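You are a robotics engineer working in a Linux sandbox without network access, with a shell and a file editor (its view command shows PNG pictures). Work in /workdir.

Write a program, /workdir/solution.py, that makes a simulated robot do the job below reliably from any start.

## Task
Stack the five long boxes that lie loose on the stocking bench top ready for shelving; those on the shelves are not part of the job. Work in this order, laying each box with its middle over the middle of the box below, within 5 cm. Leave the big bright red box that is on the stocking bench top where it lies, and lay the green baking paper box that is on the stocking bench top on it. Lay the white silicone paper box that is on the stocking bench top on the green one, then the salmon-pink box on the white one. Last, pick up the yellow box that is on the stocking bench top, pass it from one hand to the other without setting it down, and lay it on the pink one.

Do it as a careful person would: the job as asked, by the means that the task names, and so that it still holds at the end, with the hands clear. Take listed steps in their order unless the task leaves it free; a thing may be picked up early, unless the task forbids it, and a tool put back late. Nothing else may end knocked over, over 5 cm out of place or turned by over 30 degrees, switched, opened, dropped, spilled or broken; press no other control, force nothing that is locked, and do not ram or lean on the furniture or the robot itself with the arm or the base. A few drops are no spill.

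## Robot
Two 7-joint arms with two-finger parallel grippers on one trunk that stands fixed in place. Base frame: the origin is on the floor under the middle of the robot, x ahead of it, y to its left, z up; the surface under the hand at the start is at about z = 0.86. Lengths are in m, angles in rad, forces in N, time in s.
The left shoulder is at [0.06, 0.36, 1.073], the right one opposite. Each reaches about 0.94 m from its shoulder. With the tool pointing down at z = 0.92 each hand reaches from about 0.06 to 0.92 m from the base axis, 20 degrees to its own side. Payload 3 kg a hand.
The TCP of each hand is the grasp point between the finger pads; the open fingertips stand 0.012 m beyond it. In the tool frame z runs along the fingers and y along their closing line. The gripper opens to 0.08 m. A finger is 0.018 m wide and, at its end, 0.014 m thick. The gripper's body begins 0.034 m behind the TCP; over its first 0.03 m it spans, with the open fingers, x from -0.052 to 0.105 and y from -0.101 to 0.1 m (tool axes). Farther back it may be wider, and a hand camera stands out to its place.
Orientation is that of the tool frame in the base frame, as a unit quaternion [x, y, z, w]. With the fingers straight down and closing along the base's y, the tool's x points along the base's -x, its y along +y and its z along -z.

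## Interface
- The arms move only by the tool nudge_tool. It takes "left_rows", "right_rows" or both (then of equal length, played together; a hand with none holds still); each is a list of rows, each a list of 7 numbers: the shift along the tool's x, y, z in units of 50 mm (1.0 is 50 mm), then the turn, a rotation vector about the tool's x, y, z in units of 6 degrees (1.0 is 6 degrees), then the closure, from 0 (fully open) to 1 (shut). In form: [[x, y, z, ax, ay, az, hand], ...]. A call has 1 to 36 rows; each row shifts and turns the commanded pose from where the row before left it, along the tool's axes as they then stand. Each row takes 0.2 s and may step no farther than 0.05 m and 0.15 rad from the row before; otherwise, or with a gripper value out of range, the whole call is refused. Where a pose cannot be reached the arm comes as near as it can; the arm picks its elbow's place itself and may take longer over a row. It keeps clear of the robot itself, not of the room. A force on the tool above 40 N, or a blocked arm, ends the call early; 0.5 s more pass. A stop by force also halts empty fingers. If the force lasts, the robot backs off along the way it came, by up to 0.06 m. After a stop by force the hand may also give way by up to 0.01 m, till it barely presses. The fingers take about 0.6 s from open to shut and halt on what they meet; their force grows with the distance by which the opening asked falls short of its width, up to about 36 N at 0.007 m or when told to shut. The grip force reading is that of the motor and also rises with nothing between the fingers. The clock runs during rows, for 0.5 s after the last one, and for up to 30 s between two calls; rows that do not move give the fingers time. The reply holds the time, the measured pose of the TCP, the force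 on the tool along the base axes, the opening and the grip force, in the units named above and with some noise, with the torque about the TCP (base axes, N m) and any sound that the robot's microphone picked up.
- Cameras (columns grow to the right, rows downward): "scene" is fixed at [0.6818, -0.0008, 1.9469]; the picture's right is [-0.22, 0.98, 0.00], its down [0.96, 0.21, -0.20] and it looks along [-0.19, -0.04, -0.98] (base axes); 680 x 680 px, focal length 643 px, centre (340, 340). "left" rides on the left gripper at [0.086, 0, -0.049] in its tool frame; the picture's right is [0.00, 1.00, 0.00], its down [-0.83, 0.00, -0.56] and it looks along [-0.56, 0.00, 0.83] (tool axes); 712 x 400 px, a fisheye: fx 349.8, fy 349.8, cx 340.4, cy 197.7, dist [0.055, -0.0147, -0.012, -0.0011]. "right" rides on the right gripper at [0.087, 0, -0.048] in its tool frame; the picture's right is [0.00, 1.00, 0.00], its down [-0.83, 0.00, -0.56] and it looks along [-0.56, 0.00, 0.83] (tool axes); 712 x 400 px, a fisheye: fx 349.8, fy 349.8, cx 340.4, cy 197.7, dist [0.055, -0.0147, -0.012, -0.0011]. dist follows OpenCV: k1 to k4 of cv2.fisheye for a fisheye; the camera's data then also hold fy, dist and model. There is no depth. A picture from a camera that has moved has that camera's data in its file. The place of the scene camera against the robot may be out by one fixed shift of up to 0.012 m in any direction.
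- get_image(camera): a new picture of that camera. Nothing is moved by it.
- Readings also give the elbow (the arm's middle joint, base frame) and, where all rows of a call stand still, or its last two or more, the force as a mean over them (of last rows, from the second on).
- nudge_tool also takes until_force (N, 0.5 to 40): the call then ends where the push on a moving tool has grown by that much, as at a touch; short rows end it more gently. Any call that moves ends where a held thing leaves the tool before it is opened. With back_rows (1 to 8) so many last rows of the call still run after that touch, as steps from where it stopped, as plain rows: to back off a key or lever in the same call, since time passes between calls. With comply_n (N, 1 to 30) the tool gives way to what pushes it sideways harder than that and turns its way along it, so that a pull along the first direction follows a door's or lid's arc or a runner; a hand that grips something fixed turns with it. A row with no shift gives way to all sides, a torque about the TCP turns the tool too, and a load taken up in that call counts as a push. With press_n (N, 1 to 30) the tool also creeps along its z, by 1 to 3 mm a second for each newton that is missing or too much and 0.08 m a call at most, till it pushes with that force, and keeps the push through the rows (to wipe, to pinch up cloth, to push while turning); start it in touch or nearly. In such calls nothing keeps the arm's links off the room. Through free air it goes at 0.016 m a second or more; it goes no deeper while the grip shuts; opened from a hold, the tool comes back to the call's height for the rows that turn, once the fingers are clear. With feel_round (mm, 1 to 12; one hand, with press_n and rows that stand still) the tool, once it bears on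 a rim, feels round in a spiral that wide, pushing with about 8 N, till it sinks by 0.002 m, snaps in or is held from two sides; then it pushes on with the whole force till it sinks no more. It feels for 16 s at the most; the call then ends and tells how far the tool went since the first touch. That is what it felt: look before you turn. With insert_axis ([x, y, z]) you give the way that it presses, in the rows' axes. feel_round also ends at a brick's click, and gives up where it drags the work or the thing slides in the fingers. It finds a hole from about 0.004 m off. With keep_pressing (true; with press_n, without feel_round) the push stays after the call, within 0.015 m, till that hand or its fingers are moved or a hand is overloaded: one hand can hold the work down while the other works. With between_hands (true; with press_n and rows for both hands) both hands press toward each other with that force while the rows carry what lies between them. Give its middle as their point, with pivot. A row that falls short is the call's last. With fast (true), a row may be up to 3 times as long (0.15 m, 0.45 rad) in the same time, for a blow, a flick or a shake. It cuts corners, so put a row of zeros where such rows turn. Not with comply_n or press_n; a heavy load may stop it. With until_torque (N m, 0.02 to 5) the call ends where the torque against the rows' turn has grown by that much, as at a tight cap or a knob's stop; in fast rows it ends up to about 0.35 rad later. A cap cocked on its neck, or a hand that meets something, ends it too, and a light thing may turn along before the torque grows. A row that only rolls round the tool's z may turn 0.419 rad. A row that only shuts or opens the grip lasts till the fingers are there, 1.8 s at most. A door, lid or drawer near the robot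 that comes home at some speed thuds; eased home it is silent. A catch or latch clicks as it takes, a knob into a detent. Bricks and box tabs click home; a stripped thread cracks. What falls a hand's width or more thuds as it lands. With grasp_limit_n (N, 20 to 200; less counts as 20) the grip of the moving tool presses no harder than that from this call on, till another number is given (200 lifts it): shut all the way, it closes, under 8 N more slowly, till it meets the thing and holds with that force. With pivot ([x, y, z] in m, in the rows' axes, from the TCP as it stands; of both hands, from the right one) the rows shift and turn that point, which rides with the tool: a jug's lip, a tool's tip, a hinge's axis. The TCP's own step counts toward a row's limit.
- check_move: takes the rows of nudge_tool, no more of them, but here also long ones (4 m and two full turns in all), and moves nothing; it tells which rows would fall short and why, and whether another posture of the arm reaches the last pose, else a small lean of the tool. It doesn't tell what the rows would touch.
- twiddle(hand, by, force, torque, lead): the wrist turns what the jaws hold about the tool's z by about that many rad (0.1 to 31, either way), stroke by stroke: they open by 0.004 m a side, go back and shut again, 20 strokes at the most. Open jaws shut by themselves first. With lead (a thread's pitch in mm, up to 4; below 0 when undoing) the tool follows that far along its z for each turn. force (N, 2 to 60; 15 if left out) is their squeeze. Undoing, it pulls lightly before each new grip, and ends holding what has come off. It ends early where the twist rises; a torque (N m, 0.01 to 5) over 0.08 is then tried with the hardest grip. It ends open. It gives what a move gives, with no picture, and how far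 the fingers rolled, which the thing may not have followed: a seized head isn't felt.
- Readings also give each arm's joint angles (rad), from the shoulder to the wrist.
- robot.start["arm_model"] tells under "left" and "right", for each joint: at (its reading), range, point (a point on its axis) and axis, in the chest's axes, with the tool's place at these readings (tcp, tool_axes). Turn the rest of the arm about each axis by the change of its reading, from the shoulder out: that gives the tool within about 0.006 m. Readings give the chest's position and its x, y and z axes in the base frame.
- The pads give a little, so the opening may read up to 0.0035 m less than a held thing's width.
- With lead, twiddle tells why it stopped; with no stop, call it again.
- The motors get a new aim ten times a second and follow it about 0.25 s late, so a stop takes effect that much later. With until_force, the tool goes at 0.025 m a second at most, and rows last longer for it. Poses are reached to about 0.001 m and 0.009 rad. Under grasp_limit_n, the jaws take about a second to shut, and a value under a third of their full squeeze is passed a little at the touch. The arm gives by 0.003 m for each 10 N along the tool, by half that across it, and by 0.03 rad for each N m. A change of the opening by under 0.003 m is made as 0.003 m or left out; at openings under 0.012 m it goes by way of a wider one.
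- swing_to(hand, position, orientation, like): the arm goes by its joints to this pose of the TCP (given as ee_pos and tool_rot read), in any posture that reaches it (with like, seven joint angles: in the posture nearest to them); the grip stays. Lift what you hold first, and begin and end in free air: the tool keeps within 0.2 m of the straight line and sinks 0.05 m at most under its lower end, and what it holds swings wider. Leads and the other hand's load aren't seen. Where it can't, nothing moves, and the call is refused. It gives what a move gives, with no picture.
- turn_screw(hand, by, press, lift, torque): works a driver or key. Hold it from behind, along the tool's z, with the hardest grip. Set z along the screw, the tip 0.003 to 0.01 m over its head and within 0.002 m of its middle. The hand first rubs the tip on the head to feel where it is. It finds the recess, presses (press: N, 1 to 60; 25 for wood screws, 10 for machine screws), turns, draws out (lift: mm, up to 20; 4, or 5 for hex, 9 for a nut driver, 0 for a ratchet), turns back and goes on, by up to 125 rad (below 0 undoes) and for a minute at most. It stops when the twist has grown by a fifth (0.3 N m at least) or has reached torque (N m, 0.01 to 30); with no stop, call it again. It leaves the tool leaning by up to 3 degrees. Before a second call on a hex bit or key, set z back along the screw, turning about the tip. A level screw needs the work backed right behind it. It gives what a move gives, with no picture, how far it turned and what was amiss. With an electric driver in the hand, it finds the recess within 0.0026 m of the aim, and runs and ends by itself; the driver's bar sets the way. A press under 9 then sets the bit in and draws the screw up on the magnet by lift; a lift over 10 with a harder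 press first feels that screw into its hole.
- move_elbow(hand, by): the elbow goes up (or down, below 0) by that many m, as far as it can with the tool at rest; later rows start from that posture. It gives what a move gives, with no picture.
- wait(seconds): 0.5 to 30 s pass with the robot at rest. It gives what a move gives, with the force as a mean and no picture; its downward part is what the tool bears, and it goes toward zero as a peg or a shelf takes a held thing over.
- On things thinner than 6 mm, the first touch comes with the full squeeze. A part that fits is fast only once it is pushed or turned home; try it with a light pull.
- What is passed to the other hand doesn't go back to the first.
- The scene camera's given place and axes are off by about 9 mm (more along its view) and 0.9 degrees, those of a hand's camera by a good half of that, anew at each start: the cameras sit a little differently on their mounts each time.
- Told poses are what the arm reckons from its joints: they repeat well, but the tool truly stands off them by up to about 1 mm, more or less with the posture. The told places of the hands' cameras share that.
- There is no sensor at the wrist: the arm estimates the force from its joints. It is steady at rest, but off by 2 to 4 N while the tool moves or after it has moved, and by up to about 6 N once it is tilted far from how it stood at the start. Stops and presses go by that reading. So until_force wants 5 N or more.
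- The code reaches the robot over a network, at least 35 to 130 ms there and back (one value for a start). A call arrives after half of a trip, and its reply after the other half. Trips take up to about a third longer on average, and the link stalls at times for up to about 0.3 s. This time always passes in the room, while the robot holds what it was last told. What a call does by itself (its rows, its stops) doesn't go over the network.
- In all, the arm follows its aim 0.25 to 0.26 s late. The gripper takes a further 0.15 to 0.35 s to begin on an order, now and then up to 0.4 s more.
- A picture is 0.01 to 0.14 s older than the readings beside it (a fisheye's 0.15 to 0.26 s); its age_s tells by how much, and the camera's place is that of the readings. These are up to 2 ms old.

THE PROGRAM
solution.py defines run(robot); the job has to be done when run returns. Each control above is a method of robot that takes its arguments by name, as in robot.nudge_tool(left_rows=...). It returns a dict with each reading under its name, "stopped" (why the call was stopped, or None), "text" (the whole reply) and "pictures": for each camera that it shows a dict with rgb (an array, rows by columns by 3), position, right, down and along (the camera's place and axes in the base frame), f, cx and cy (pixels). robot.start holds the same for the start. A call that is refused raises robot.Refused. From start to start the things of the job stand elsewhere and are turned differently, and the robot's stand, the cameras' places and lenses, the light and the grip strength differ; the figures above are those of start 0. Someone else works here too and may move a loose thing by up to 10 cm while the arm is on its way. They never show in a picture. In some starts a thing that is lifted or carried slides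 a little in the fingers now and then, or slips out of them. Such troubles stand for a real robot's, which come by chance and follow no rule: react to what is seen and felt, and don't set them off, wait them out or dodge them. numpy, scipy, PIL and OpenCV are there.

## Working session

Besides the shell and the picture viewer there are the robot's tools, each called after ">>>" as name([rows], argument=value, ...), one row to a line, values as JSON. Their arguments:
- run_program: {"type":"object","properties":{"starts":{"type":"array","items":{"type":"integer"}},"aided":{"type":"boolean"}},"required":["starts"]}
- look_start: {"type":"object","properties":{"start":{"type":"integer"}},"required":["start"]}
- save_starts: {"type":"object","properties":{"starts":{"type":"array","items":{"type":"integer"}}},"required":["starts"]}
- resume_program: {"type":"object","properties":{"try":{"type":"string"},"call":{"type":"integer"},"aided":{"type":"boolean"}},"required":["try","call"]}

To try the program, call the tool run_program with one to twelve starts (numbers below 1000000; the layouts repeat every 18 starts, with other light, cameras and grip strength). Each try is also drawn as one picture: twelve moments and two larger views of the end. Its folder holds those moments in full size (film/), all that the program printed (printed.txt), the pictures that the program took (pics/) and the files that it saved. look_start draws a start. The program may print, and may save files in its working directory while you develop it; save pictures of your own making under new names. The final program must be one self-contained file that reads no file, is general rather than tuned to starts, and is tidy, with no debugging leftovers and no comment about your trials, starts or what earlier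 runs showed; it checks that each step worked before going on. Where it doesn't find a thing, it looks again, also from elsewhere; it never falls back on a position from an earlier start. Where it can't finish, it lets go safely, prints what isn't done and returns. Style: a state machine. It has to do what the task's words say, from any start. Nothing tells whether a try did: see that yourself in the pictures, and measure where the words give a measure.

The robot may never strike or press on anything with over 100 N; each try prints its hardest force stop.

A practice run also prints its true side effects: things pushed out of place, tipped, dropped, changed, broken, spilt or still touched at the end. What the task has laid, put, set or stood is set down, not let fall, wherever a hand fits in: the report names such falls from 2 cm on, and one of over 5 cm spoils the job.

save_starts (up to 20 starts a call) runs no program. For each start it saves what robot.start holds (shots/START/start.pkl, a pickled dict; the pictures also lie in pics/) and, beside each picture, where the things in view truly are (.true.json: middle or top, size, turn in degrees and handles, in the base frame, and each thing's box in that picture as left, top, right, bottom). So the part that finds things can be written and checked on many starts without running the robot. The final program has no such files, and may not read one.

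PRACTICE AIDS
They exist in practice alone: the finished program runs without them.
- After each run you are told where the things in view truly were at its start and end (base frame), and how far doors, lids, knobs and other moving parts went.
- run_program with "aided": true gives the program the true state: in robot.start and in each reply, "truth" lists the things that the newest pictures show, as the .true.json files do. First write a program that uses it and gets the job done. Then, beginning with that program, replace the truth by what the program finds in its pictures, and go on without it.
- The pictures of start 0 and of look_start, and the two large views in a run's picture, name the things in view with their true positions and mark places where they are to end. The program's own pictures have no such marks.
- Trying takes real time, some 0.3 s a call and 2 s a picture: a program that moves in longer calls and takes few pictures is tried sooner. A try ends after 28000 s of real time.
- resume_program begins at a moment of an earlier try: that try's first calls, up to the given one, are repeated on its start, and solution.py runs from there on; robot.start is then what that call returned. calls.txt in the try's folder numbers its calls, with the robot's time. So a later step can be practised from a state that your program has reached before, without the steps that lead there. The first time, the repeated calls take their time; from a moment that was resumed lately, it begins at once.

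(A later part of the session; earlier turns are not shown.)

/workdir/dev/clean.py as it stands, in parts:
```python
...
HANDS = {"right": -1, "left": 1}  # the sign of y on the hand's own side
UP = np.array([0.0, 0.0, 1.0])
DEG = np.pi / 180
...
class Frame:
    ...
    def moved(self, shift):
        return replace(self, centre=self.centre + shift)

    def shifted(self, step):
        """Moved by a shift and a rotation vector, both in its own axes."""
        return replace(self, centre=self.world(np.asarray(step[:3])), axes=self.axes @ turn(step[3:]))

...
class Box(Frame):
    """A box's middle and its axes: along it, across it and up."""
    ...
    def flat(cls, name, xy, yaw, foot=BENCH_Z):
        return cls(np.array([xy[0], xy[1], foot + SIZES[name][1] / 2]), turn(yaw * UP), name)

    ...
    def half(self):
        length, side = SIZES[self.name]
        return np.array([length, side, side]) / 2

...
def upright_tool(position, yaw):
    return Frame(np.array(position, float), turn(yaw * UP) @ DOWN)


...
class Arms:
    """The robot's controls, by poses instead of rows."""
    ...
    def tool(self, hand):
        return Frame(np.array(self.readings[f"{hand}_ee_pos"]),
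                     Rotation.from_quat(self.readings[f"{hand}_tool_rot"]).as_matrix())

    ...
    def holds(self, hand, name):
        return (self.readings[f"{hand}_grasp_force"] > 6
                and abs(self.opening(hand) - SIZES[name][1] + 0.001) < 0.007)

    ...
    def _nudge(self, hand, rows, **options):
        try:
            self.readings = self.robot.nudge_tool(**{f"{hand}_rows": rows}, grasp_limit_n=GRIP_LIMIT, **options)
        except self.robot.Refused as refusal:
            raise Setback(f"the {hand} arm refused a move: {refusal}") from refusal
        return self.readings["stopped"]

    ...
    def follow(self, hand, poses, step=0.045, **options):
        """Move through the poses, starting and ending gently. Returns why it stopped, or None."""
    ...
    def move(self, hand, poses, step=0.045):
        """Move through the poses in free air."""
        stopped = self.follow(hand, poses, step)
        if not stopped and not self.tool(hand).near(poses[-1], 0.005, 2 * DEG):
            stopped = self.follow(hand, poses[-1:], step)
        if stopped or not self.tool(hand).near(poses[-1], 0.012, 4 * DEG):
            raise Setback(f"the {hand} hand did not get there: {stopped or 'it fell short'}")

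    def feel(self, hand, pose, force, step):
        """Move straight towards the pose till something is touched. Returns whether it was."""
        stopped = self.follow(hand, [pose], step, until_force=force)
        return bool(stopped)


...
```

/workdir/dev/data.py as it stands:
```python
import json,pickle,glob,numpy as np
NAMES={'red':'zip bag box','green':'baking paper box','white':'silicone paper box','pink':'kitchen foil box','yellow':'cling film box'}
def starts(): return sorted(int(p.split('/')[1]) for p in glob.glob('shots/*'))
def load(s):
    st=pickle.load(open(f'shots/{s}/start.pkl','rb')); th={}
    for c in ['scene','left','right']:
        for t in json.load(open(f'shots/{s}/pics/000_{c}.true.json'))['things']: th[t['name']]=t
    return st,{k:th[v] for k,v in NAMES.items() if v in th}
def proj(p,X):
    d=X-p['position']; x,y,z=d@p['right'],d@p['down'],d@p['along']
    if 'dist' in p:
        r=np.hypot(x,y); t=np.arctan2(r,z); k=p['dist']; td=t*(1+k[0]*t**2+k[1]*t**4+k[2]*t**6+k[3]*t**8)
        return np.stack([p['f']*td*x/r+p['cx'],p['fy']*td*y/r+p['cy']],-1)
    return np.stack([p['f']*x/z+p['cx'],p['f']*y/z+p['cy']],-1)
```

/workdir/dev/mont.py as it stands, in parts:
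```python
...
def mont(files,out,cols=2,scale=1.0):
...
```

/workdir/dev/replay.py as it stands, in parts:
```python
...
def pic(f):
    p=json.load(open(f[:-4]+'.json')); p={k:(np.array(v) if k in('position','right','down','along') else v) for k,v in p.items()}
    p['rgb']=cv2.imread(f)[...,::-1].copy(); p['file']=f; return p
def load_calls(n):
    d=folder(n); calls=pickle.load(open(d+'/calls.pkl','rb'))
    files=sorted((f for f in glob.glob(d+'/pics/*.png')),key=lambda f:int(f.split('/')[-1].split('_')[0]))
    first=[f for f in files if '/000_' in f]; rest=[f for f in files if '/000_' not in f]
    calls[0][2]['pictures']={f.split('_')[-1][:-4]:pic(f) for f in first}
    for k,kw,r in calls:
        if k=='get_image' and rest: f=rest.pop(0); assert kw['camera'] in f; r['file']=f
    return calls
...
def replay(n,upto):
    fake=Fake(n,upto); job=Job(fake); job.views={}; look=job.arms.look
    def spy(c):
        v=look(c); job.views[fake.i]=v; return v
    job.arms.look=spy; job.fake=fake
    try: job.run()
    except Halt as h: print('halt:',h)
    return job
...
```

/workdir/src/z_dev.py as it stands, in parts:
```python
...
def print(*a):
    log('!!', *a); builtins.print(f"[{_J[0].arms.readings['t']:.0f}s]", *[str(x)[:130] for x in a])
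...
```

```bash
cd /workdir && cat dev/replay.py dev/t_scene.py dev/sum.py dev/t_plan.py dev/mont.py; ls runs | tail -40; ls dev
```

```text
"""Replay a try's calls into the current code, up to a call; keeps the job and all views."""
import sys,glob,json,pickle; sys.path.insert(0,'/workdir/dev')
from mont import mont
from data import NAMES
exec(open('/workdir/dev/clean.py').read())
class Halt(BaseException): pass
def folder(n): return glob.glob(f'/workdir/runs/{int(n):03d}_*' if isinstance(n,int) else f'/workdir/runs/{int(n.split(":")[0]):03d}_start{n.split(":")[1]}')[0]
def pic(f):
    p=json.load(open(f[:-4]+'.json')); p={k:(np.array(v) if k in('position','right','down','along') else v) for k,v in p.items()}
    p['rgb']=cv2.imread(f)[...,::-1].copy(); p['file']=f; return p
def load_calls(n):
    d=folder(n); calls=pickle.load(open(d+'/calls.pkl','rb'))
    files=sorted((f for f in glob.glob(d+'/pics/*.png')),key=lambda f:int(f.split('/')[-1].split('_')[0]))
    first=[f for f in files if '/000_' in f]; rest=[f for f in files if '/000_' not in f]
    calls[0][2]['pictures']={f.split('_')[-1][:-4]:pic(f) for f in first}
    for k,kw,r in calls:
        if k=='get_image' and rest: f=rest.pop(0); assert kw['camera'] in f; r['file']=f
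    return calls
class Fake:
    class Refused(Exception): pass
    def __init__(s,n,upto): s.calls=load_calls(n); s.start=s.calls[0][2]; s.i=0; s.upto=upto; s.truth={}; s.note(s.start)
    def note(s,r):
        for t in r.get('truth') or []:
            for n,m in NAMES.items():
                if t['name']==m: s.truth[n]=t
    def __getattr__(s,k):
        def f(**kw):
            s.i+=1
            if s.i>s.upto or s.i>=len(s.calls): raise Halt('limit')
            kk,kkw,r=s.calls[s.i]
            if kk!=k or set(kw)!=set(kkw) or kw.get('camera')!=kkw.get('camera'): raise Halt(f'mismatch at {s.i}: {k} {kk}')
            if 'file' in r: r['pictures']={kw['camera']:pic(r['file'])}
            s.note(r); return r
        return f
def replay(n,upto):
    fake=Fake(n,upto); job=Job(fake); job.views={}; look=job.arms.look
    def spy(c):
        v=look(c); job.views[fake.i]=v; return v
    job.arms.look=spy; job.fake=fake
    try: job.run()
    except Halt as h: print('halt:',h)
    return job
def draw(view,fits=(),boxes=(),mask=False):
    im=np.ascontiguousarray(view.lens['rgb'][...,::-1]).copy()
    if mask:
        P=grid(np.arange(0,1.3,.01),np.arange(-1,1,.01),[0.9]); s=view.shows(P)
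        for u in view.project(P[~s]): cv2.circle(im,tuple(np.int32(np.clip(u,-9,9999)).tolist()),1,(255,0,0),-1)
    for b in boxes:
        for u in edge_points(view,b,())[1]: cv2.circle(im,tuple(np.int32((u-.5)*16).tolist()),20,(255,255,0),-1,shift=4)
    for f in fits:
        for o in f.outlines:
            if o.view is view:
                for u in view.project(f.box.world(o.sought)): cv2.circle(im,tuple(np.int32((u-.5)*16).tolist()),16,(0,255,255),-1,shift=4)
                for u,m in zip(o.pixels,o.misfit(f.box)): cv2.circle(im,tuple(np.int32((u-.5)*16).tolist()),20,(255,0,255) if abs(m)<2.2 else (0,0,0),-1,shift=4)
    return im
def sb(b): return f"{b.name}({b.centre[0]:.3f},{b.centre[1]:.3f},{b.centre[2]:.3f},{b.yaw/DEG:.1f},{b.slope/DEG:.1f})"
def sf(f): return f and f"{sb(f.box)} sides{f.sides} ends{f.ends} sup{f.support:.2f}"
if __name__=='__main__':
    calls=load_calls(sys.argv[1]); fs=[calls[int(i)][2]['file'] for i in sys.argv[2:]]; mont(fs,'/workdir/dev/a.png',2 if len(fs)>1 else 1,1.0)
import sys,time; sys.path.insert(0,'dev')
from data import *
exec(open('/workdir/dev/replay.py').read().split("if __name__")[0])
def tbox(n,t): return Box.flat(n,t['centre'],t['yaw']*DEG,t['foot_top_z'][0])
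class R:
    def __init__(s,st): s.start=st
def scene_of(s,cam='scene'):
    st,th=load(s); a=Arms(R(st)); return a.view(cam,st),{n:tbox(n,t) for n,t in th.items()},a
def calibrated(s):
    v,bx,a=scene_of(s); outs=[]
    for n,b in bx.items():
        f,m=find(v,b,0.06,4*DEG,LEVEL,apart_from(bx,n))
        if m>0.15: outs.append(f.outlines[0])
    if outs: adjust(bx,outs,0*LYING,[v.camera])
    return v,bx,a
import sys,glob,re
for d in sorted(glob.glob(f'/workdir/runs/{int(sys.argv[1]):03d}_*'),key=lambda d:int(d.split('start')[1])):
    if len(sys.argv)>2 and d.split('start')[1] not in sys.argv[2:]: continue
    L=open(d+'/log.txt').read().split('\n'); out=[]; worst={}; prev=''; n=0
    for l in L:
        k=l.split(' ')[0]
        for m in re.finditer(r'e\[(-?\d+),(-?\d+),(-?\d+),(-?[\d.]+),t(\d+)',l):
            v=[abs(float(x)) for x in m.groups()]; w=worst.setdefault(k,[0]*5); worst[k]=[max(a,b) for a,b in zip(w,v)]
        if k=='plan' and 'grip' in l:
            p=l.split(); g=re.search(r'grip\[(.*?)\]',l).group(1).replace(' ','').split(',')
            out.append(f"{p[4][0]}{p[5][0].upper()}{'>' if p[6]=='aside' else ''}"+('' if g[1:]==['0.0','0.023','0.08','0.0','0.0'] else '['+','.join(x.replace('0.0','.0') if len(x)>3 else x[:-2] for x in g[1:])+']'))
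        if k=='sight' and prev=='grasp': out.append('(relook)')
        if (k=='!!' and 'are stacked' not in l) or 'MOVED' in l or ('stop call' in l and 'as was asked' not in l) or 'Error' in l:
            n+=1
            if n<7: out.append('\n      '+l.strip()[:170]+'\n     ')
        if k: prev=k
    print(d.split('/')[-1],' '.join(out))
    print('      err',' '.join(f"{k}:{'/'.join(f'{x:g}' for x in v[:4])}" for k,v in worst.items() if k in('survey','sight','grasp','pass_over','aim','verify')))
import sys,time; sys.path.insert(0,'dev')
from data import *; from mont import mont
exec(open('dev/clean.py').read())
def tbox(n,t): return Box.flat(n,t['centre'],t['yaw']*DEG,t['foot_top_z'][0])
class R:
    def __init__(s,st): s.start=st
class FakeBench:
    def __init__(s,p): s.x,s.y=p
    def inland(s,P): return np.maximum(0,np.minimum(P[...,0]-(s.x-0.353),P[...,1]-(s.y-0.827)))
    def room(s,P): return np.minimum(s.inland(P),np.maximum(0,np.minimum(s.x+0.15-P[...,0],s.y+0.15-P[...,1])))
    def cluttered(s,P): return P[...,0]>s.x+0.14
    def off_carton(s,P): return np.max([s.x+0.117-P[:,0],s.y-0.025-0.18-P[:,1],P[:,1]-s.y-0.15,P[:,2]-CARTON_TOP],axis=0).min()
if __name__=='__main__':
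  for s in range(18):
    st,th=load(s); boxes={n:tbox(n,t) for n,t in th.items()}; pl=Planner(FakeBench(boxes['pink'].centre[:2])); out=''; t0=time.time()
    for i in range(9):
        if len(stack_of(boxes))==5: break
        e=pl.next_errand(boxes,True)
        if not e: out+=' STUCK'; break
        g=e.grip; out+=f" {e.name[0]}{e.hand[0].upper()}"+('' if e.stacking else f">({e.goal.centre[0]:.2f},{e.goal.centre[1]:.2f},{e.goal.yaw/DEG:.0f})")+(f"@({e.meeting.centre[0]:.2f},{e.meeting.centre[1]:.2f})" if e.meeting else f"[{g.offset},{g.depth},{g.opening:.3f},{g.tilt/DEG:.0f},{g.lean/DEG:.0f}]" if g.cost>0.01 else '')+f"c{e.cost:.1f}"
        boxes[e.name]=e.goal
    print(s,out,f'{time.time()-t0:.1f}s')
import cv2, numpy as np, sys
def mont(files,out,cols=2,scale=1.0):
    ims=[]
    for f in files:
        im=cv2.imread(f) if isinstance(f,str) else f
        if isinstance(f,str): cv2.putText(im,'/'.join(f.split('/')[-3::2]),(5,18),0,0.55,(0,255,255),2)
        ims.append(im)
    h=max(i.shape[0] for i in ims); w=max(i.shape[1] for i in ims)
    ims=[cv2.copyMakeBorder(i,0,h-i.shape[0],0,w-i.shape[1],0) for i in ims]
    while len(ims)%cols: ims.append(np.zeros_like(ims[0]))
    m=np.vstack([np.hstack(ims[i:i+cols]) for i in range(0,len(ims),cols)])
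    cv2.imwrite(out,cv2.resize(m,None,fx=scale,fy=scale,interpolation=cv2.INTER_AREA))
if __name__=='__main__': mont(sys.argv[4:],sys.argv[1],int(sys.argv[2]),float(sys.argv[3]))
002_start0
003_start0
004_start0
004_start15
004_start22
007_start0
008_start4
009_start4
010_start4
011_start0
011_start1
011_start2
011_start3
011_start4
011_start5
012_start10
012_start11
012_start12
012_start13
012_start14
012_start15
012_start16
012_start17
012_start6
012_start7
012_start8
012_start9
a.png
b.png
base.py
build.sh
clean.py
col.py
col2.py
data.py
list.py
m0.png
m1.png
m2.png
mont.py
montage.py
replay.py
sum.py
t_plan.py
t_scene.py
```

```bash
cd /workdir && python3 dev/sum.py 12 | grep -v '^ *$'; python3 dev/sum.py 11 | grep -v '^ *$'; python3 dev/t_plan.py; ls runs/012_start11 runs/012_start11/film
```

```text
012_start6 gR wR pR[0,.023,.08,0,-11.0] yL[.056,.019,.08,8,0]
      err survey:2/1/1/0.4 sight:3/1/1/0.2 grasp:3/1/1/0.5 aim:3/1/2/0.3 verify:2/1/1/0.4 pass_over:2/0/2/0.2
012_start7 wR>[.02,.015,.08,0,0] gR wR pR yL[.056,.019,.08,8,0] 
      MOVED pink call 111 t 181.7 [0.542, -0.291, 1.057] -90.0 -> [0.629, -0.296, 0.887] -87.0 tilt 90 L [0.3686, 0.58, 1.1997] R [0.5404, -0.3465, 1.1394]
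      !! Setback in lay: the yellow box did not come to rest where it should
      yR 
      !! Setback in lay: the yellow box did not come to rest where it should
      yR 
      !! Setback in lay: the yellow box did not come to rest where it should
      yR 
      !! Setback in lay: the yellow box did not come to rest where it should
      yR 
      !! Setback in lay: the yellow box did not come to rest where it should
      yR yR yR yR yR yR yR yR yR
      err survey:2/3/1/0.5 sight:3/3/1/0.3 grasp:4/1/3/0.5 verify:1/2/1/0.3 aim:4/1/5/0.3 pass_over:2/0/4/0.2
012_start8 gR wR[0,.023,.08,0,5] pL yL[.056,.019,.08,8,0]
      err survey:28/2/1/0.3 sight:6/4/1/0.5 grasp:1/0/4/0.5 aim:1/1/5/0.6 verify:23/2/1/0.3 pass_over:6/0/5/0.2
012_start9 gR[0,.019,.08,0,0] wR pR[.038,.023,.08,0,5] yL[.056,.019,.08,8,0] (relook)
      err survey:5/3/2/0.5 sight:5/4/1/0.5 grasp:4/4/2/0.5 aim:4/1/4/0.5 verify:2/2/1/0.4 pass_over:3/0/4/0.1
012_start10 gR[0,.015,.08,0,0] wR pL yR[.056,.019,.08,8,0] 
      !! Setback in verify: the yellow box does not lie where it was laid
      err survey:4/1/1/0.6 sight:4/1/1/0.4 grasp:1/0/2/0.6 aim:2/1/2/0.5 verify:4/2/1/0.5 pass_over:3/0/1/0.4
012_start11 gR 
      stop call 18 stopped in row 7 (right hand): the held thing left the tool; the commanded pose is now the at [0.5057, -0.0885, 0.9822] F [-0.7, -0.8, 0.9]
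      !! Setback in lay: the right hand did not get there: stopped in row 7 (right hand): the held thing left the tool; the commanded pose is now the measured one
      !! Setback in plan: there is no way to take the green box
      !! Setback in plan: there is no way to take the green box
      !! Setback in plan: there is no way to take the green box
      !! Setback in plan: there is no way to take the green box
      err survey:10/1/1/0.4 sight:0/3/0/0.4 grasp:1/0/0/0.3 aim:2/0/1/0.4
012_start12 gR[0,.015,.08,0,0] wR pR yL[.056,.019,.08,8,0]
      err survey:3/3/1/0.5 sight:4/3/1/0.7 grasp:3/1/2/1.1 aim:3/1/2/0.7 verify:3/3/1/0.5 pass_over:3/1/2/0.6
012_start13 gR[0,.015,.08,0,0] wR pL[.02,.023,.08,0,0] pR yL[.056,.019,.08,8,0]
      err survey:4/2/1/0.6 sight:4/2/1/0.5 grasp:2/0/1/0.6 aim:3/0/1/0.3 verify:11/4/11/2.5 pass_over:4/0/2/0.3
012_start14 gR wR[0,.023,.08,0,5] pL> pL> pR yL[.056,.019,.08,8,0] yL[.056,.019,.08,8,0] 
      stop call 104 stopped in row 12 (left hand): the held thing left the tool; the commanded pose is now the at [0.5593, 0.0528, 0.9625] F [2.0, -1.5, -0.4]
      !! Setback in pass: the left hand did not get there: stopped in row 12 (left hand): the held thing left the tool; the commanded pose is now the measured one
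      yL[.056,.019,.08,8,0] yL[.056,.019,.08,8,0] yL[.056,.019,.08,8,0] yL[.056,.019,.08,8,0] yL[.056,.019,.08,8,0] yL[.056,.019,.08,8,0] yL[.056,.019,.08,8,0] (relook) 
      MOVED yellow call 130 t 209.4 [0.56, -0.002, 0.885] 90.0 -> [0.565, -0.002, 0.885] 90.0 tilt 0 L [0.5656, 0.0078, 0.8854] R [0.3699, -0.5793, 1.2008]
      !! Setback in pass: the right hand does not see the yellow box in the left one
      yL[.056,.019,.08,8,0]
      err survey:7/7/1/1 sight:56/7/10/2 grasp:46/6/8/1.8 aim:3/1/3/0.5 verify:4/6/1/0.9 pass_over:1/0/4/0.2
012_start15 wR>[0,.015,.08,0,-5.0] 
      stop call 15 stopped in row 4 (right hand): the held thing left the tool; the commanded pose is now the at [0.7263, -0.1852, 0.9789] F [-0.6, -1.7, 0.3]
      !! Setback in lay: the right hand did not get there: stopped in row 4 (right hand): the held thing left the tool; the commanded pose is now the measured one
      gR gR> gR gR> gR gR> gR gR> gR gR> gR gR> gR 
      stop call 259 stopped in row 6 (right hand): the held thing left the tool; the commanded pose is now the at [0.4979, -0.3898, 1.005] F [-0.7, -1.1, -1.4]
      !! Setback in aim: the right hand did not get there: stopped in row 6 (right hand): the held thing left the tool; the commanded pose is now the measured one
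      gR gR> gR gR> 
      stop call 332 stopped in row 8 (right hand): the held thing left the tool; the commanded pose is now the at [0.4814, -0.4174, 0.9333] F [-1.5, 0.8, -1.6]
      !! Setback in lay: the right hand did not get there: stopped in row 8 (right hand): the held thing left the tool; the commanded pose is now the measured one
      gR[0,.015,.08,0,0] gR> gR> gR gR> gR gR> gR gR> gR gR> gR> gR> gR gR> gR gR> gR> gR gR> gR gR> gR gR> gR gR> gR gR>
      err survey:3/2/5/0.5 sight:11/1/5/0.5 grasp:2/1/3/0.6 aim:1/1/2/0.6 verify:3/1/0/0.5
012_start16 gL[0,.019,.08,0,0] wR[-.02,.023,.08,0,0] pL yL[.056,.019,.08,8,0]
      err survey:1/1/1/0.4 sight:1/0/1/0.4 grasp:1/1/1/0.2 aim:1/1/5/0.4 verify:1/1/1/0.4 pass_over:2/1/6/0.5
012_start17 gR wR pL[.038,.018,.08,8,0] yL[.056,.019,.08,8,0]
      err survey:2/1/1/0.5 sight:2/1/1/0.4 grasp:3/0/1/0.3 aim:1/1/1/0.6 verify:1/1/1/0.5 pass_over:3/0/0/0.2
011_start0 wR>[.038,.015,.08,0,0] gR wR pL> pR yL[.056,.019,.08,8,0] 
      !! Setback in plan: the red box is not to be seen
      !! Setback in plan: the red box is not to be seen
      !! Setback in plan: the red box is not to be seen
      !! Setback in plan: the red box is not to be seen
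      !! Setback in plan: the red box is not to be seen
      !! Setback in plan: the red box is not to be seen
      err survey:103/18/205/2.3 sight:2/2/1/0.5 grasp:1/1/8/0.5 verify:2/2/1/0.5 aim:3/0/1/0.7 pass_over:4/0/0/0.1
011_start1 gR wR pL> pR yL[.056,.019,.08,8,0]
      err survey:2/3/1/0.6 sight:3/3/1/0.4 grasp:4/0/3/0.9 aim:2/0/3/0.3 verify:2/3/1/0.3 pass_over:4/0/4/0.2
011_start2 gR[0,.019,.08,0,0] wR pL[.02,.023,.08,0,0] yL[.056,.019,.08,8,0]
      err survey:2/2/1/0.5 sight:2/2/1/0.3 grasp:1/0/1/0.5 aim:1/0/1/0.3 verify:2/2/1/0.5 pass_over:12/0/0/0.2
011_start3 wR>[0,.015,.08,0,0] gR wR pL> pR yL[.056,.019,.08,8,0]
      err survey:2/3/1/0.4 sight:4/3/1/0.4 grasp:2/1/2/0.5 verify:3/3/1/0.3 aim:1/1/1/0.3 pass_over:4/1/2/0.3
011_start4 gR wR[.02,.023,.08,0,0] pR yL[.056,.019,.08,8,0]
      err survey:2/2/1/0.6 sight:3/2/1/0.3 grasp:3/0/3/0.3 aim:6/0/2/0.7 verify:2/1/1/0.6 pass_over:2/0/2/0.3
011_start5 gR[-.02,.023,.08,0,0] wR pR yL[.056,.019,.08,8,0]
      err survey:2/1/1/0.3 sight:3/2/1/0.3 grasp:2/1/4/0.3 aim:1/0/1/0.2 verify:2/1/1/0.1 pass_over:2/0/1/0.3
0  wR>(0.82,-0.36,-90)[0.038,0.015,0.080,0,0]c5.9 gRc0.1 wRc1.1 pL>(0.64,0.16,-105)c0.3 pRc0.7 yL@(0.53,0.00)c3.1 1.0s
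1  gR[0,0.015,0.080,0,0]c1.2 wRc0.6 pL>(0.70,0.06,-90)c0.3 pRc0.2 yL@(0.50,0.08)c3.9 0.5s
2  gR[0,0.019,0.080,0,0]c3.2 wRc1.4 pL[0.02,0.023,0.080,0,0]c1.4 yR@(0.50,0.24)c3.7 0.3s
3  wR>(0.82,-0.42,-90)[0,0.015,0.080,0,0]c3.1 gRc0.3 wRc1.0 pL>(0.50,-0.18,-90)c0.0 pRc0.0 yL@(0.53,0.00)c3.0 1.1s
4  gRc0.4 wR[0.02,0.023,0.080,0,0]c2.8 pRc0.5 yL@(0.50,0.00)c2.9 0.1s
5  gR[-0.02,0.023,0.080,0,0]c1.1 wRc0.6 pRc0.4 yL@(0.41,0.00)c3.4 0.1s
6  gRc0.0 wRc0.8 pR[0,0.023,0.080,0,11]c3.4 yL@(0.47,0.00)c3.0 0.1s
7  wR>(0.72,-0.38,90)[0.02,0.015,0.080,0,0]c3.8 gRc0.8 wRc0.9 pRc0.2 yL@(0.38,0.00)c3.9 0.9s
8  gLc0.2 wR[0,0.023,0.080,0,-5]c2.8 pLc0.9 yL@(0.53,0.16)c3.3 0.2s
9  gR[0,0.019,0.080,0,0]c1.5 wRc0.4 pR[0.02,0.023,0.080,0,5]c2.9 yL@(0.53,0.16)c2.9 0.2s
10  gL[0,0.015,0.080,0,0]c1.3 wRc0.5 pLc0.0 yR@(0.53,0.32)c3.3 0.2s
11  gRc0.1 wRc0.7 pLc0.0 yR@(0.38,0.00)c3.0 0.2s
12  gR[0,0.015,0.080,0,0]c1.3 wRc1.0 pRc0.0 yL@(0.38,0.00)c3.3 0.1s
13  gR[0,0.015,0.080,0,0]c1.4 wRc0.8 pL[0.038,0.023,0.080,0,0]c1.5 yL@(0.47,0.00)c2.9 0.2s
14  gRc0.1 wR[0,0.023,0.080,0,5]c2.5 pL>(0.56,0.00,-90)c0.7 pRc0.3 yL@(0.59,0.08)c2.9 0.5s
15  wR>(0.56,0.06,90)[0,0.015,0.080,0,5]c4.0 gRc0.1 wR[0,0.019,0.080,0,0]c0.8 pR[0.038,0.023,0.080,0,0]c1.8 yL@(0.50,0.00)c2.9 0.7s
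16  gR[0,0.019,0.080,0,0]c1.6 wR[-0.02,0.023,0.080,0,0]c1.4 pLc0.1 yL@(0.44,0.32)c3.2 0.2s
17  gRc0.3 wRc1.8 pL[0.038,0.018,0.080,8,0]c3.0 yL@(0.44,0.16)c3.1 0.2s
runs/012_start11:
calls.pkl
calls.txt
film
film.png
log.txt
pics
printed.txt
solution.py

runs/012_start11/film:
00_0s.png
01_7s.png
02_21s.png
03_27s.png
04_37s.png
05_42s.png
06_45s.png
07_50s.png
08_55s.png
09_59s.png
10_63s.png
11_66s.png
```

View /workdir/start0/pics/000_scene.png

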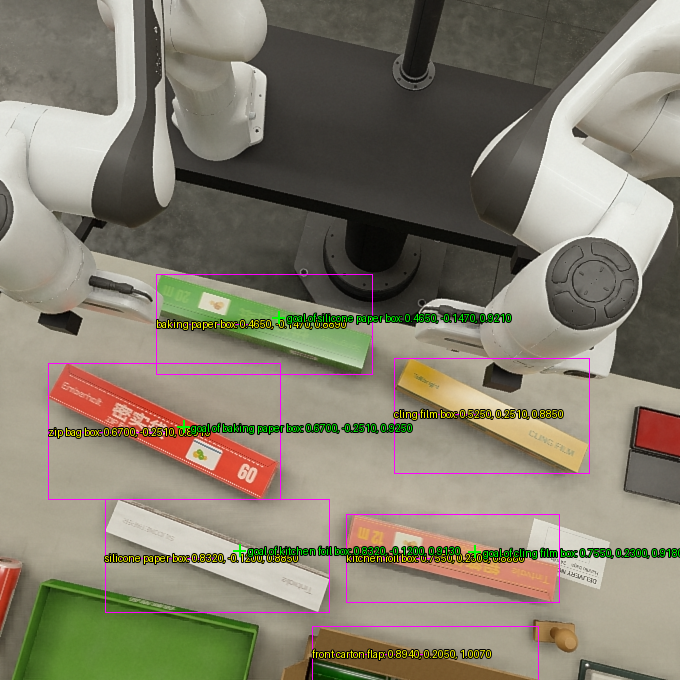

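```bash
cd /workdir && grep -n -v '^ *$' runs/012_start7/log.txt | sed -n 26,42p | cut -c1-230; python3 - <<'E'
import sys; sys.path.insert(0,'dev')
exec(open('/workdir/dev/replay.py').read().split("if __name__")[0])
c=load_calls('12:7')
ids=[i for i,(k,kw,r) in enumerate(c) if k=='get_image' and 78<i<112 and kw['camera']!='scene']
print(ids,[c[i][1]['camera'] for i in ids])
mont([c[i][2]['file'] for i in ids[-6:]],'dev/a.png',3,0.6)
E
```

```text
26:   stop call 80 stopped in row 9 (right hand): the force on the tool changed by as much as was asked; the  at [0.5413, -0.2884, 1.0615] F [-0.8, -0.5, -5.1]
27:lay       t127 call83 cpu0.4 p(0.542,-0.290,1.058,-90,0.0)e[-1,-0,1,-0.3,t0]
28:verify    t128 call85 cpu0.0 p(0.541,-0.291,1.058,-90,0.0)e[-0,-1,1,-0.3,t0]
29:plan      t128 call85 cpu0.1 yellow left stack c3.9 grip[1.0, 0.056, 0.019, 0.08, 8.0, 0.0] goal [ 0.541 -0.291  1.11 ] 90 meet [0.41 0.12 0.96]
30:sight     t136 call88 cpu0.2 y(0.441,0.009,0.885,2,0.0)e[-3,-3,0,0.2,t0]
31:grasp     t146 call95 cpu0.8 held y(0.440,0.009,0.913,2,0.2)e[-4,-0,-2,0.2,t0] F16.7 q[1.278, 0.354, -0.651, 2.079, 0.38, 0.929, -2.71]
32:pass_over t172 call107 cpu0.8 held y(0.407,0.128,0.942,90,6.8)e[2,-0,4,0.2,t1] F17.3 q[0.937, 0.143, -0.058, 2.313, 0.347, 0.522, -0.981]
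33:aim       t178 call110 cpu0.4 held y(0.380,-0.288,1.135,90,0.5)e[4,0,5,0.0,t8] F16.1 q[0.45, -0.833, -0.368, 2.578, -0.152, 1.34, -1.346]
34:   MOVED pink call 111 t 181.7 [0.542, -0.291, 1.057] -90.0 -> [0.629, -0.296, 0.887] -87.0 tilt 90 L [0.3686, 0.58, 1.1997] R [0.5404, -0.3465, 1.1394]
35:!! Setback in lay: the yellow box did not come to rest where it should
36:recover   t187 call114 cpu0.3 held y(0.540,-0.291,1.097,90,0.5)e[3,0,5,0.0,t8] F16.5 q[0.588, -0.267, -0.562, 2.241, -0.019, 1.124, -1.522]
37:   stop call 118 stopped in row 9 (right hand): the force on the tool changed by as much as was asked; the  at [0.379, -0.3377, 0.8871] F [-1.0, -2.0, -1.9]
38:lay       t198 call120 cpu0.3 y(0.380,-0.280,0.885,90,0.0)e[4,-1,0,0.0,t0]
39:verify    t201 call122 cpu0.0 y(0.378,-0.284,0.885,90,0.0)e[0,1,0,0.0,t0]
40:plan      t201 call122 cpu0.0 yellow right stack c0.3 grip[-1.0, 0.0, 0.023, 0.08, 0.0, 0.0] goal [ 0.541 -0.291  1.11 ] 90 meet None
41:sight     t202 call124 cpu0.1 y(0.378,-0.283,0.885,90,0.0)e[1,1,0,-0.0,t0]
42:grasp     t213 call131 cpu0.5 held y(0.378,-0.283,0.916,90,0.1)e[2,-0,1,0.2,t0] F16.3 q[0.487, -0.403, -0.3, 2.936, -0.213, 0.604, -1.189]
[85, 88, 90, 95, 97, 100, 107, 110] ['right', 'left', 'left', 'left', 'left', 'right', 'right', 'right']
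```

View /workdir/dev/a.png

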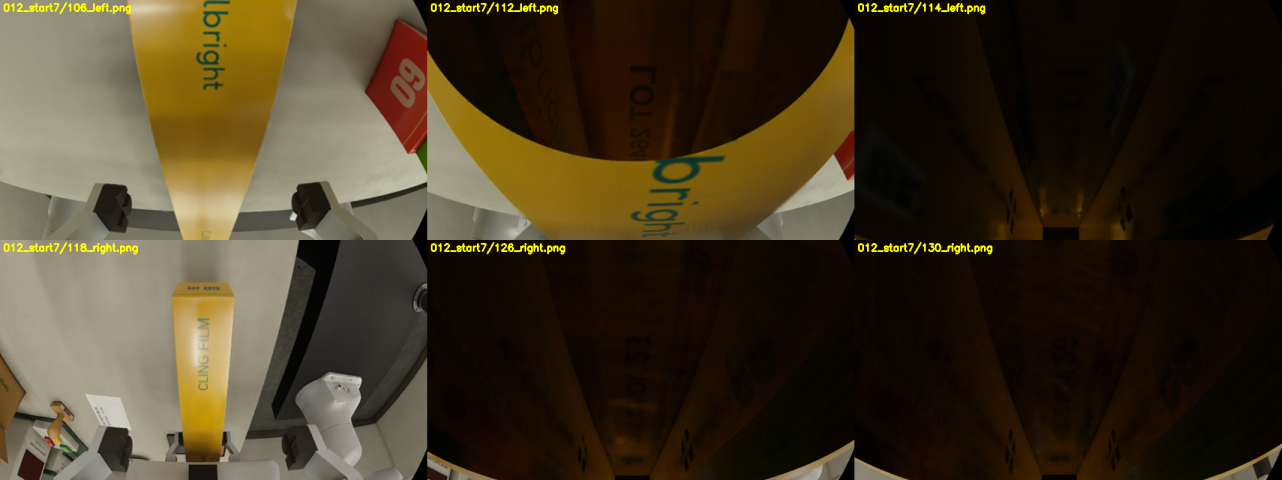

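```bash
cd /workdir && cat > dev/t_held.py <<'E'
import sys; sys.path.insert(0,'dev')
exec(open('/workdir/dev/replay.py').read().split("if __name__")[0])
c=load_calls('12:7')
for i in (95,97,100,107,110):
    k,kw,r=c[i]; t=[t for t in r.get('truth',[]) if t['name']==NAMES['yellow']]
    p=pic(r['file']); print(i,kw,np.round(p['position'],4),r[kw['camera']+'_ee_pos'],t and {a:t[0][a] for a in t[0] if a in('centre','tilt','foot_top_z','yaw')}, p['rgb'].mean())
print([t for t in c[107][2]['truth'] if t['name']==NAMES['yellow']])
E
python3 dev/t_held.py
```

```text
Traceback (most recent call last):
  File "/workdir/dev/t_held.py", line 6, in <module>
    p=pic(r['file']); print(i,kw,np.round(p['position'],4),r[kw['camera']+'_ee_pos'],t and {a:t[0][a] for a in t[0] if a in('centre','tilt','foot_top_z','yaw')}, p['rgb'].mean())
                                                           ~^^^^^^^^^^^^^^^^^^^^^^^^
KeyError: 'left_ee_pos'
```

```bash
cd /workdir && cat > dev/t_held.py <<'E'
import sys; sys.path.insert(0,'dev')
exec(open('/workdir/dev/replay.py').read().split("if __name__")[0])
c=load_calls('12:7')
for i in (94,95,96,97,99,100,106,107,108,110):
    k,kw,r=c[i]; t=[t for t in r.get('truth') or [] if t['name']==NAMES['yellow']]
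    if 'file' in r:
        p=pic(r['file']); print(i,kw,np.round(p['position'],4),t and {a:t[0][a] for a in t[0] if a in('centre','tilt','foot_top_z','yaw')}, p['rgb'].mean().round())
    else: print(i,r['left_ee_pos'],r['right_ee_pos'],t and {a:t[0][a] for a in t[0] if a in('centre','tilt','foot_top_z','yaw')})
E
python3 dev/t_held.py
```

```text
94 {'camera': 'scene'} [ 0.7635 -0.0926  1.9133] {'centre': [0.444, 0.01, 0.915], 'yaw': -178.0, 'tilt': 0, 'foot_top_z': [0.889, 0.94]} 122.0
95 {'camera': 'left'} [0.5877 0.0149 0.9556] {'centre': [0.444, 0.01, 0.915], 'yaw': -178.0, 'tilt': 0, 'foot_top_z': [0.889, 0.94]} 50.0
96 [0.4082, 0.1772, 0.9597] [0.3707, -0.5794, 1.2015] {'centre': [0.408, 0.126, 0.947], 'yaw': -91.0, 'tilt': 9, 'foot_top_z': [0.898, 0.996]}
97 {'camera': 'left'} [0.4092 0.269  0.9971] {'centre': [0.408, 0.126, 0.947], 'yaw': -91.0, 'tilt': 9, 'foot_top_z': [0.898, 0.996]} 7.0
99 [0.4082, 0.1773, 0.9601] [0.4074, -0.0072, 1.0588] {'centre': [0.408, 0.127, 0.948], 'yaw': -90.0, 'tilt': 9, 'foot_top_z': [0.899, 0.996]}
100 {'camera': 'right'} [ 0.4086 -0.0999  1.096 ] {'centre': [0.408, 0.126, 0.948], 'yaw': -90.0, 'tilt': 9, 'foot_top_z': [0.899, 0.996]} 110.0
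106 [0.3685, 0.5801, 1.1996] [0.4074, 0.0738, 0.9402] {'centre': [0.407, 0.127, 0.938], 'yaw': -90.0, 'tilt': 1, 'foot_top_z': [0.911, 0.965]}
107 {'camera': 'right'} [ 0.4084 -0.0222  0.9666] {'centre': [0.407, 0.127, 0.938], 'yaw': -90.0, 'tilt': 1, 'foot_top_z': [0.911, 0.965]} 12.0
108 [0.3686, 0.5799, 1.1996] [0.38, -0.3442, 1.1402] {'centre': [0.38, -0.292, 1.131], 'yaw': -90.0, 'tilt': 8, 'foot_top_z': [1.083, 1.178]}
110 {'camera': 'right'} [ 0.3804 -0.4365  1.178 ] {'centre': [0.38, -0.292, 1.13], 'yaw': -90.0, 'tilt': 8, 'foot_top_z': [1.083, 1.178]} 10.0
```

```bash
cd /workdir && cat > dev/t_tip.py <<'E'
import sys,pickle,glob; sys.path.insert(0,'dev')
exec(open('/workdir/dev/replay.py').read().split("if __name__")[0])
for run in sys.argv[1:]:
  for d in sorted(glob.glob(f'runs/{int(run):03d}_*'),key=lambda d:int(d.split('start')[1])):
    calls=pickle.load(open(d+'/calls.pkl','rb')); out=[]; last=None
    for i,(k,kw,r) in enumerate(calls):
        if k!='nudge_tool': continue
        t=[t for t in r.get('truth') or [] if t['name']==NAMES['yellow']]
        if not t: continue
        t=t[0]
        hs=[h for h in HANDS if r[h+'_grasp_force']>6 and np.linalg.norm(np.subtract(r[h+'_ee_pos'],t['centre']))<0.08]
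        if len(hs)!=1: continue
        h=hs[0]; T=Rotation.from_quat(r[h+'_tool_rot']).as_matrix(); tilt=np.arcsin(-T[2,0])/DEG
        off=np.linalg.norm(np.subtract(r[h+'_ee_pos'],t['centre'])[:2])
        s=f"{t['tilt']}/{tilt:.0f}"
        if not last or last[0]!=h: out.append(f"| {h[0]} F{r[h+'_grasp_force']:.0f} o{off*1000:.0f} t{r['t']:.0f}")
        if last!=(h,s): out.append(s+f"@{r['t']:.0f}")
        last=(h,s)
    print(d[5:],' '.join(out)[:200])
E
python3 dev/t_tip.py 11 12
```

```text
011_start0 | l F18 o55 t177 0/8@177 | r F18 o50 t199 0/7@199
011_start1 | l F21 o53 t149 0/8@149 1/8@156 | r F18 o51 t170 1/8@170 0/8@186
011_start2 | l F18 o58 t113 0/8@113 12/8@119 | r F18 o45 t134 12/17@134 0/6@145
011_start3 | l F18 o51 t173 0/8@173 4/8@175 3/8@178 4/8@180 | r F18 o53 t195 3/10@195 1/7@204 0/8@208
011_start4 | l F21 o54 t118 0/8@118 | r F21 o50 t138 0/7@138
011_start5 | l F17 o52 t112 0/8@112 10/9@119 | r F18 o53 t133 10/16@133 0/6@144 0/7@152
012_start6 | l F18 o55 t116 0/8@116 1/8@118 0/9@120 | r F17 o48 t136 0/8@136
012_start7 | l F16 o51 t144 0/8@144 9/8@151 | r F17 o53 t166 1/14@166 8/7@178 4/8@192 0/8@195 0/-0@211 0/-1@216 1/-1@229 0/-1@233 0/0@249 0/-0@476 0/-1@519 0/-0@552 1/-1@671 0/-0@675
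012_start8 | l F20 o52 t126 0/8@126 1/9@131 | r F19 o52 t147 1/7@147 1/8@158 0/8@167
012_start9 | l F19 o54 t119 0/8@119 | r F19 o50 t138 0/8@138
012_start10 | r F18 o52 t123 0/8@123 | l F19 o52 t142 0/7@142
012_start11 
012_start12 | l F18 o56 t112 0/8@112 2/8@114 1/8@117 2/8@125 | r F20 o49 t132 2/8@132 0/6@143 0/7@151
012_start13 | l F20 o58 t128 0/8@128 | r F18 o45 t149 0/7@149 0/8@160
012_start14 | l F18 o60 t165 0/8@165 6/8@168 0/2@209 6/8@214 0/8@232 7/8@251 | r F19 o40 t270 7/13@270 2/8@280 0/8@289
012_start15 
012_start16 | l F20 o55 t122 0/8@122 1/9@127 0/9@133 | r F21 o50 t142 0/7@142 1/7@144 0/7@154 0/8@157
012_start17 | l F17 o56 t118 0/8@118 | r F18 o47 t138 0/8@138
```

```bash
cd /workdir && head -14 runs/012_start11/log.txt | cut -c1-330; sed -n 15,30p runs/012_start11/calls.txt | cut -c1-120; python3 - <<'E'
import pickle
c=pickle.load(open('/workdir/runs/012_start11/calls.pkl','rb'))
for t in c[-1][2]['truth']: print({k:t[k] for k in t if k in('name','centre','yaw','tilt')})
print(c[0][2]['arm_model']['left']['range'],c[0][2]['arm_model']['right']['range'])
E
cat runs/010_start4/solution.py | head -40
```

```text
survey    t7 call5 cpu3.9 r(0.543,-0.090,0.891,-90,0.0)e[-0,-0,0,0.1,t0] g(0.363,-0.094,0.889,-78,0.0)e[0,-1,0,0.4,t0] y(0.463,0.343,0.885,-72,0.0)e[-0,-1,0,-0.3,t0] p(0.655,0.280,0.887,-90,0.0)e[-0,0,-1,0.0,t0] w(0.697,-0.067,0.885,85,0.0)e[-0,-0,0,0.1,t0] cam {'scene': [8.6, 6.0, 1.8, -0.5, 0.1, -0.2], 'right': [-6.6, -0.4, -3
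plan      t7 call5 cpu0.0 green right stack c0.2 grip[1.0, 0.0, 0.023, 0.08, 0.0, 0.0] goal [ 0.543 -0.09   0.951] -90 meet None
sight     t15 call7 cpu0.3 g(0.367,-0.093,0.889,-78,0.0)e[-0,3,0,0.4,t0]
grasp     t24 call14 cpu0.6 held g(0.367,-0.095,0.919,-78,0.0)e[1,-0,-0,0.3,t0] F19.3 q[0.59, -0.166, 0.131, 2.691, 0.033, 0.614, -1.093]
aim       t27 call17 cpu0.6 held g(0.382,-0.091,0.976,-90,0.0)e[2,0,-1,0.4,t0] F19.7 q[0.562, -0.253, 0.14, 2.597, 0.047, 0.798, -0.913]
   stop call 18 stopped in row 7 (right hand): the held thing left the tool; the commanded pose is now the at [0.5057, -0.0885, 0.9822] F [-0.7, -0.8, 0.9]
!! Setback in lay: the right hand did not get there: stopped in row 7 (right hand): the held thing left the tool; the commanded pose is now the measured one
recover   t34 call20 cpu0.0 
survey    t37 call22 cpu2.0 r(0.543,-0.091,0.891,-90,0.0)e[1,-0,0,0.2,t0] g(0.471,-0.099,0.889,-88,0.0)e[10,0,0,-0.3,t0] y(0.464,0.344,0.885,-72,0.0)e[-1,-0,0,-0.4,t0] p(0.655,0.280,0.887,-90,0.0)e[-0,0,-1,-0.0,t0] w(0.697,-0.068,0.885,85,0.0)e[-0,-0,0,0.0,t0] cam {'scene': [8.6, 6.0, 1.8, -0.5, 0.1, -0.2], 'right': [-6.6, -0.4,
!! Setback in plan: there is no way to take the green box
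recover   t37 call22 cpu0.0 
survey    t37 call23 cpu1.8 r(0.543,-0.091,0.891,-90,0.0)e[1,-0,0,0.1,t0] g(0.471,-0.099,0.889,-88,0.0)e[10,0,0,-0.3,t0] y(0.464,0.344,0.885,-72,0.0)e[-1,-0,0,-0.4,t0] p(0.655,0.280,0.887,-90,0.0)e[-0,0,-1,-0.0,t0] w(0.697,-0.068,0.885,85,0.0)e[-0,-0,0,0.0,t0] cam {'scene': [8.6, 6.0, 1.8, -0.5, 0.1, -0.2], 'right': [-6.6, -0.4,
!! Setback in plan: there is no way to take the green box
recover   t37 call23 cpu0.0 
15 27.2 s nudge_tool
16 27.3 s get_image
17 27.4 s get_image
18 30.0 s nudge_tool
19 31.8 s nudge_tool
20 33.5 s nudge_tool
21 37.2 s nudge_tool
22 37.2 s get_image
23 39.9 s get_image
24 42.4 s get_image
25 45.1 s get_image
26 47.5 s get_image
27 49.8 s get_image
28 52.1 s get_image
29 54.6 s get_image
30 56.8 s get_image
{'name': 'baking paper box', 'centre': [0.471, -0.089, 0.889], 'yaw': 92.0, 'tilt': 0}
{'name': 'zip bag box', 'centre': [0.543, -0.09, 0.891], 'yaw': -90.0, 'tilt': 0}
{'name': 'silicone paper box', 'centre': [0.697, -0.067, 0.885], 'yaw': -95.0, 'tilt': 0}
{'name': 'kitchen foil box', 'centre': [0.655, 0.28, 0.888], 'yaw': -90.0, 'tilt': 0}
{'name': 'cling film box', 'centre': [0.464, 0.343, 0.885], 'yaw': -72.0, 'tilt': 0}
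{'name': 'ink pad', 'centre': [0.42, 0.6, 0.868], 'yaw': -90.0, 'tilt': 0}
{'name': 'sponge', 'centre': [0.42, 0.75, 0.876]}
{'name': 'delivery note', 'centre': [0.61, 0.47, 0.86], 'yaw': -94.0, 'tilt': 0}
[[-2.86234, 2.86234], [-1.72788, 1.72788], [-2.86234, 2.86234], [0.10472, 3.03687], [-2.86234, 2.86234], [-0.57596, 3.12414], [-3.64774, 2.07694]] [[-2.86234, 2.86234], [-1.72788, 1.72788], [-2.86234, 2.86234], [0.10472, 3.03687], [-2.86234, 2.86234], [-0.57596, 3.12414], [-3.64774, 2.07694]]
"""Stack five long boxes on the stocking bench with a two-armed robot.

The boxes are found by fitting their known shapes to the pictures. A state machine moves one
box at a time, checks each step, and plans the next one from what it sees.
"""
from dataclasses import dataclass, replace
from enum import Enum, auto
from itertools import product

import cv2
import numpy as np
from scipy.spatial.transform import Rotation

BENCH_Z = 0.86
ORDER = ("red", "green", "white", "pink", "yellow")
SIZES = {  # length, and side of the square end
    "red": (0.370, 0.062),
    "green": (0.360, 0.058),
    "white": (0.345, 0.050),
    "pink": (0.320, 0.055),
    "yellow": (0.315, 0.050),
}
HANDS = {"right": -1, "left": 1}  # the sign of y on the hand's own side
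UP = np.array([0.0, 0.0, 1.0])
DEG = np.pi / 180


# ---------------------------------------------------------------- geometry

def turn(vector):
    return Rotation.from_rotvec(vector).as_matrix()


def wrap(angle, period=2 * np.pi):
    return (angle + period / 2) % period - period / 2


def ramp(value, zero, one):
    return np.clip((value - zero) / (one - zero), 0.0, 1.0)
```

```bash
cd /workdir && cat > dev/probe_pull.py <<'E'

def run(robot):
    robot.start.setdefault("arm_model", None)
    arms = Arms(robot); hand='right'
    def show(tag):
        r=arms.readings
        print(tag, r['t'], r[hand+'_ee_pos'], r[hand+'_contact_force'], r['stopped'] and r['stopped'][:60], [(t['name'][:5],t['centre'],t['yaw'],t['tilt']) for t in r.get('truth') or [] if t['name'] in('baking paper box','zip bag box')])
    box=Box.flat('green',(0.471,-0.089),92*DEG)
    away=box.axes[:,1]
    tool=upright_tool(box.centre+(box.half[2]+0.012)*UP-0.008*away, box.yaw+90*DEG).shifted([0,0,0,0,-15*DEG,0])
    arms.move(hand,[tool.moved(0.25*UP),tool.moved(0.02*UP)]); show('above')
    print(arms.feel(hand,tool.moved(-0.012*UP),6,0.003)); show('touch')
    for i in range(2):
        arms.follow(hand,[arms.aims[hand].moved(0.045*away)],0.006,press_n=8); show('drag')
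    arms.move(hand,[arms.aims[hand].moved(0.1*UP)],0.02); show('up')
E
cat dev/clean.py dev/probe_pull.py > solution.py
```

```text
(no output)
```

>>> resume_program(try="012_start11", call=21, aided=true)

```text
start 11: the program ran to its end; ended at 53 s after 5 calls; force stops 0; side effects: none; picture: runs/013_start11/film.png
truly, at the start (base frame, m): baking paper box middle [0.364, -0.094, 0.889], turned 102.0 degrees; zip bag box middle [0.543, -0.09, 0.891], turned -90.0 degrees; silicone paper box middle [0.697, -0.067, 0.885], turned -95.0 degrees; kitchen foil box middle [0.655, 0.28, 0.888], turned -90.0 degrees; cling film box middle [0.464, 0.343, 0.885], turned -72.0 degrees; front carton flap middle [0.794, 0.255, 1.007], turned to 128.0 degrees (shut 0.0, open 150.0); delivery note middle [0.61, 0.47, 0.86], turned -94.0 degrees; rubber stamp middle [0.73, 0.465, 0.899], turned -82.0 degrees; handle bag roll middle [0.879, 0.257, 0.935], turned -90.0 degrees; handle bag roll middle [0.852, 0.257, 0.89], turned -90.0 degrees; right carton flap middle [0.905, 0.081, 1.01], turned to 112.0 degrees (shut 0.0, open 150.0)
truly, at the end (base frame, m): baking paper box middle [0.39, -0.09, 0.889], turned 90.0 degrees; zip bag box middle [0.543, -0.09, 0.891], turned -90.0 degrees; silicone paper box middle [0.697, -0.067, 0.885], turned -95.0 degrees; kitchen foil box middle [0.655, 0.28, 0.888], turned -90.0 degrees; cling film box middle [0.464, 0.343, 0.885], turned -72.0 degrees; ink pad middle [0.42, 0.6, 0.868], turned -90.0 degrees; sponge middle [0.42, 0.75, 0.876]; delivery note middle [0.61, 0.47, 0.86], turned -94.0 degrees
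truly, parts that move: front carton flap turns from 0 (shut) to 150 (open) degrees: 128 at the start, 128 to 128 on the way, 128 at the end; right carton flap turns from 0 (shut) to 150 (open) degrees: 112 at the start, 112 to 112 on the way, 112 at the end
above 42.2 [0.4822, -0.0882, 0.9512] [-0.1, 0.0, 1.9] None [('bakin', [0.471, -0.089, 0.889], 92.0, 0), ('zip b', [0.543, -0.09, 0.891], -90.0, 0)]
True
touch 44.8 [0.4814, -0.0885, 0.9322] [-1.6, 1.0, 1.6] stopped in row 10 (right hand): the force on the tool change [('bakin', [0.471, -0.088, 0.888], 92.0, 0), ('zip b', [0.543, -0.09, 0.891], -90.0, 0)]
drag 47.5 [0.4405, -0.0893, 0.9318] [5.6, 0.6, 11.0] None [('bakin', [0.433, -0.089, 0.889], 91.0, 0), ('zip b', [0.543, -0.09, 0.891], -90.0, 0)]
drag 50.3 [0.3959, -0.0909, 0.9316] [4.6, -0.4, 12.3] None [('bakin', [0.391, -0.09, 0.889], 90.0, 0), ('zip b', [0.543, -0.09, 0.891], -90.0, 0)]
up 52.6 [0.3938, -0.0914, 1.0282] [-1.5, 1.3, -0.4] None [('bakin', [0.39, -0.09, 0.889], 90.0, 0), ('zip b', [0.543, -0.09, 0.891], -90.0, 0)]
```

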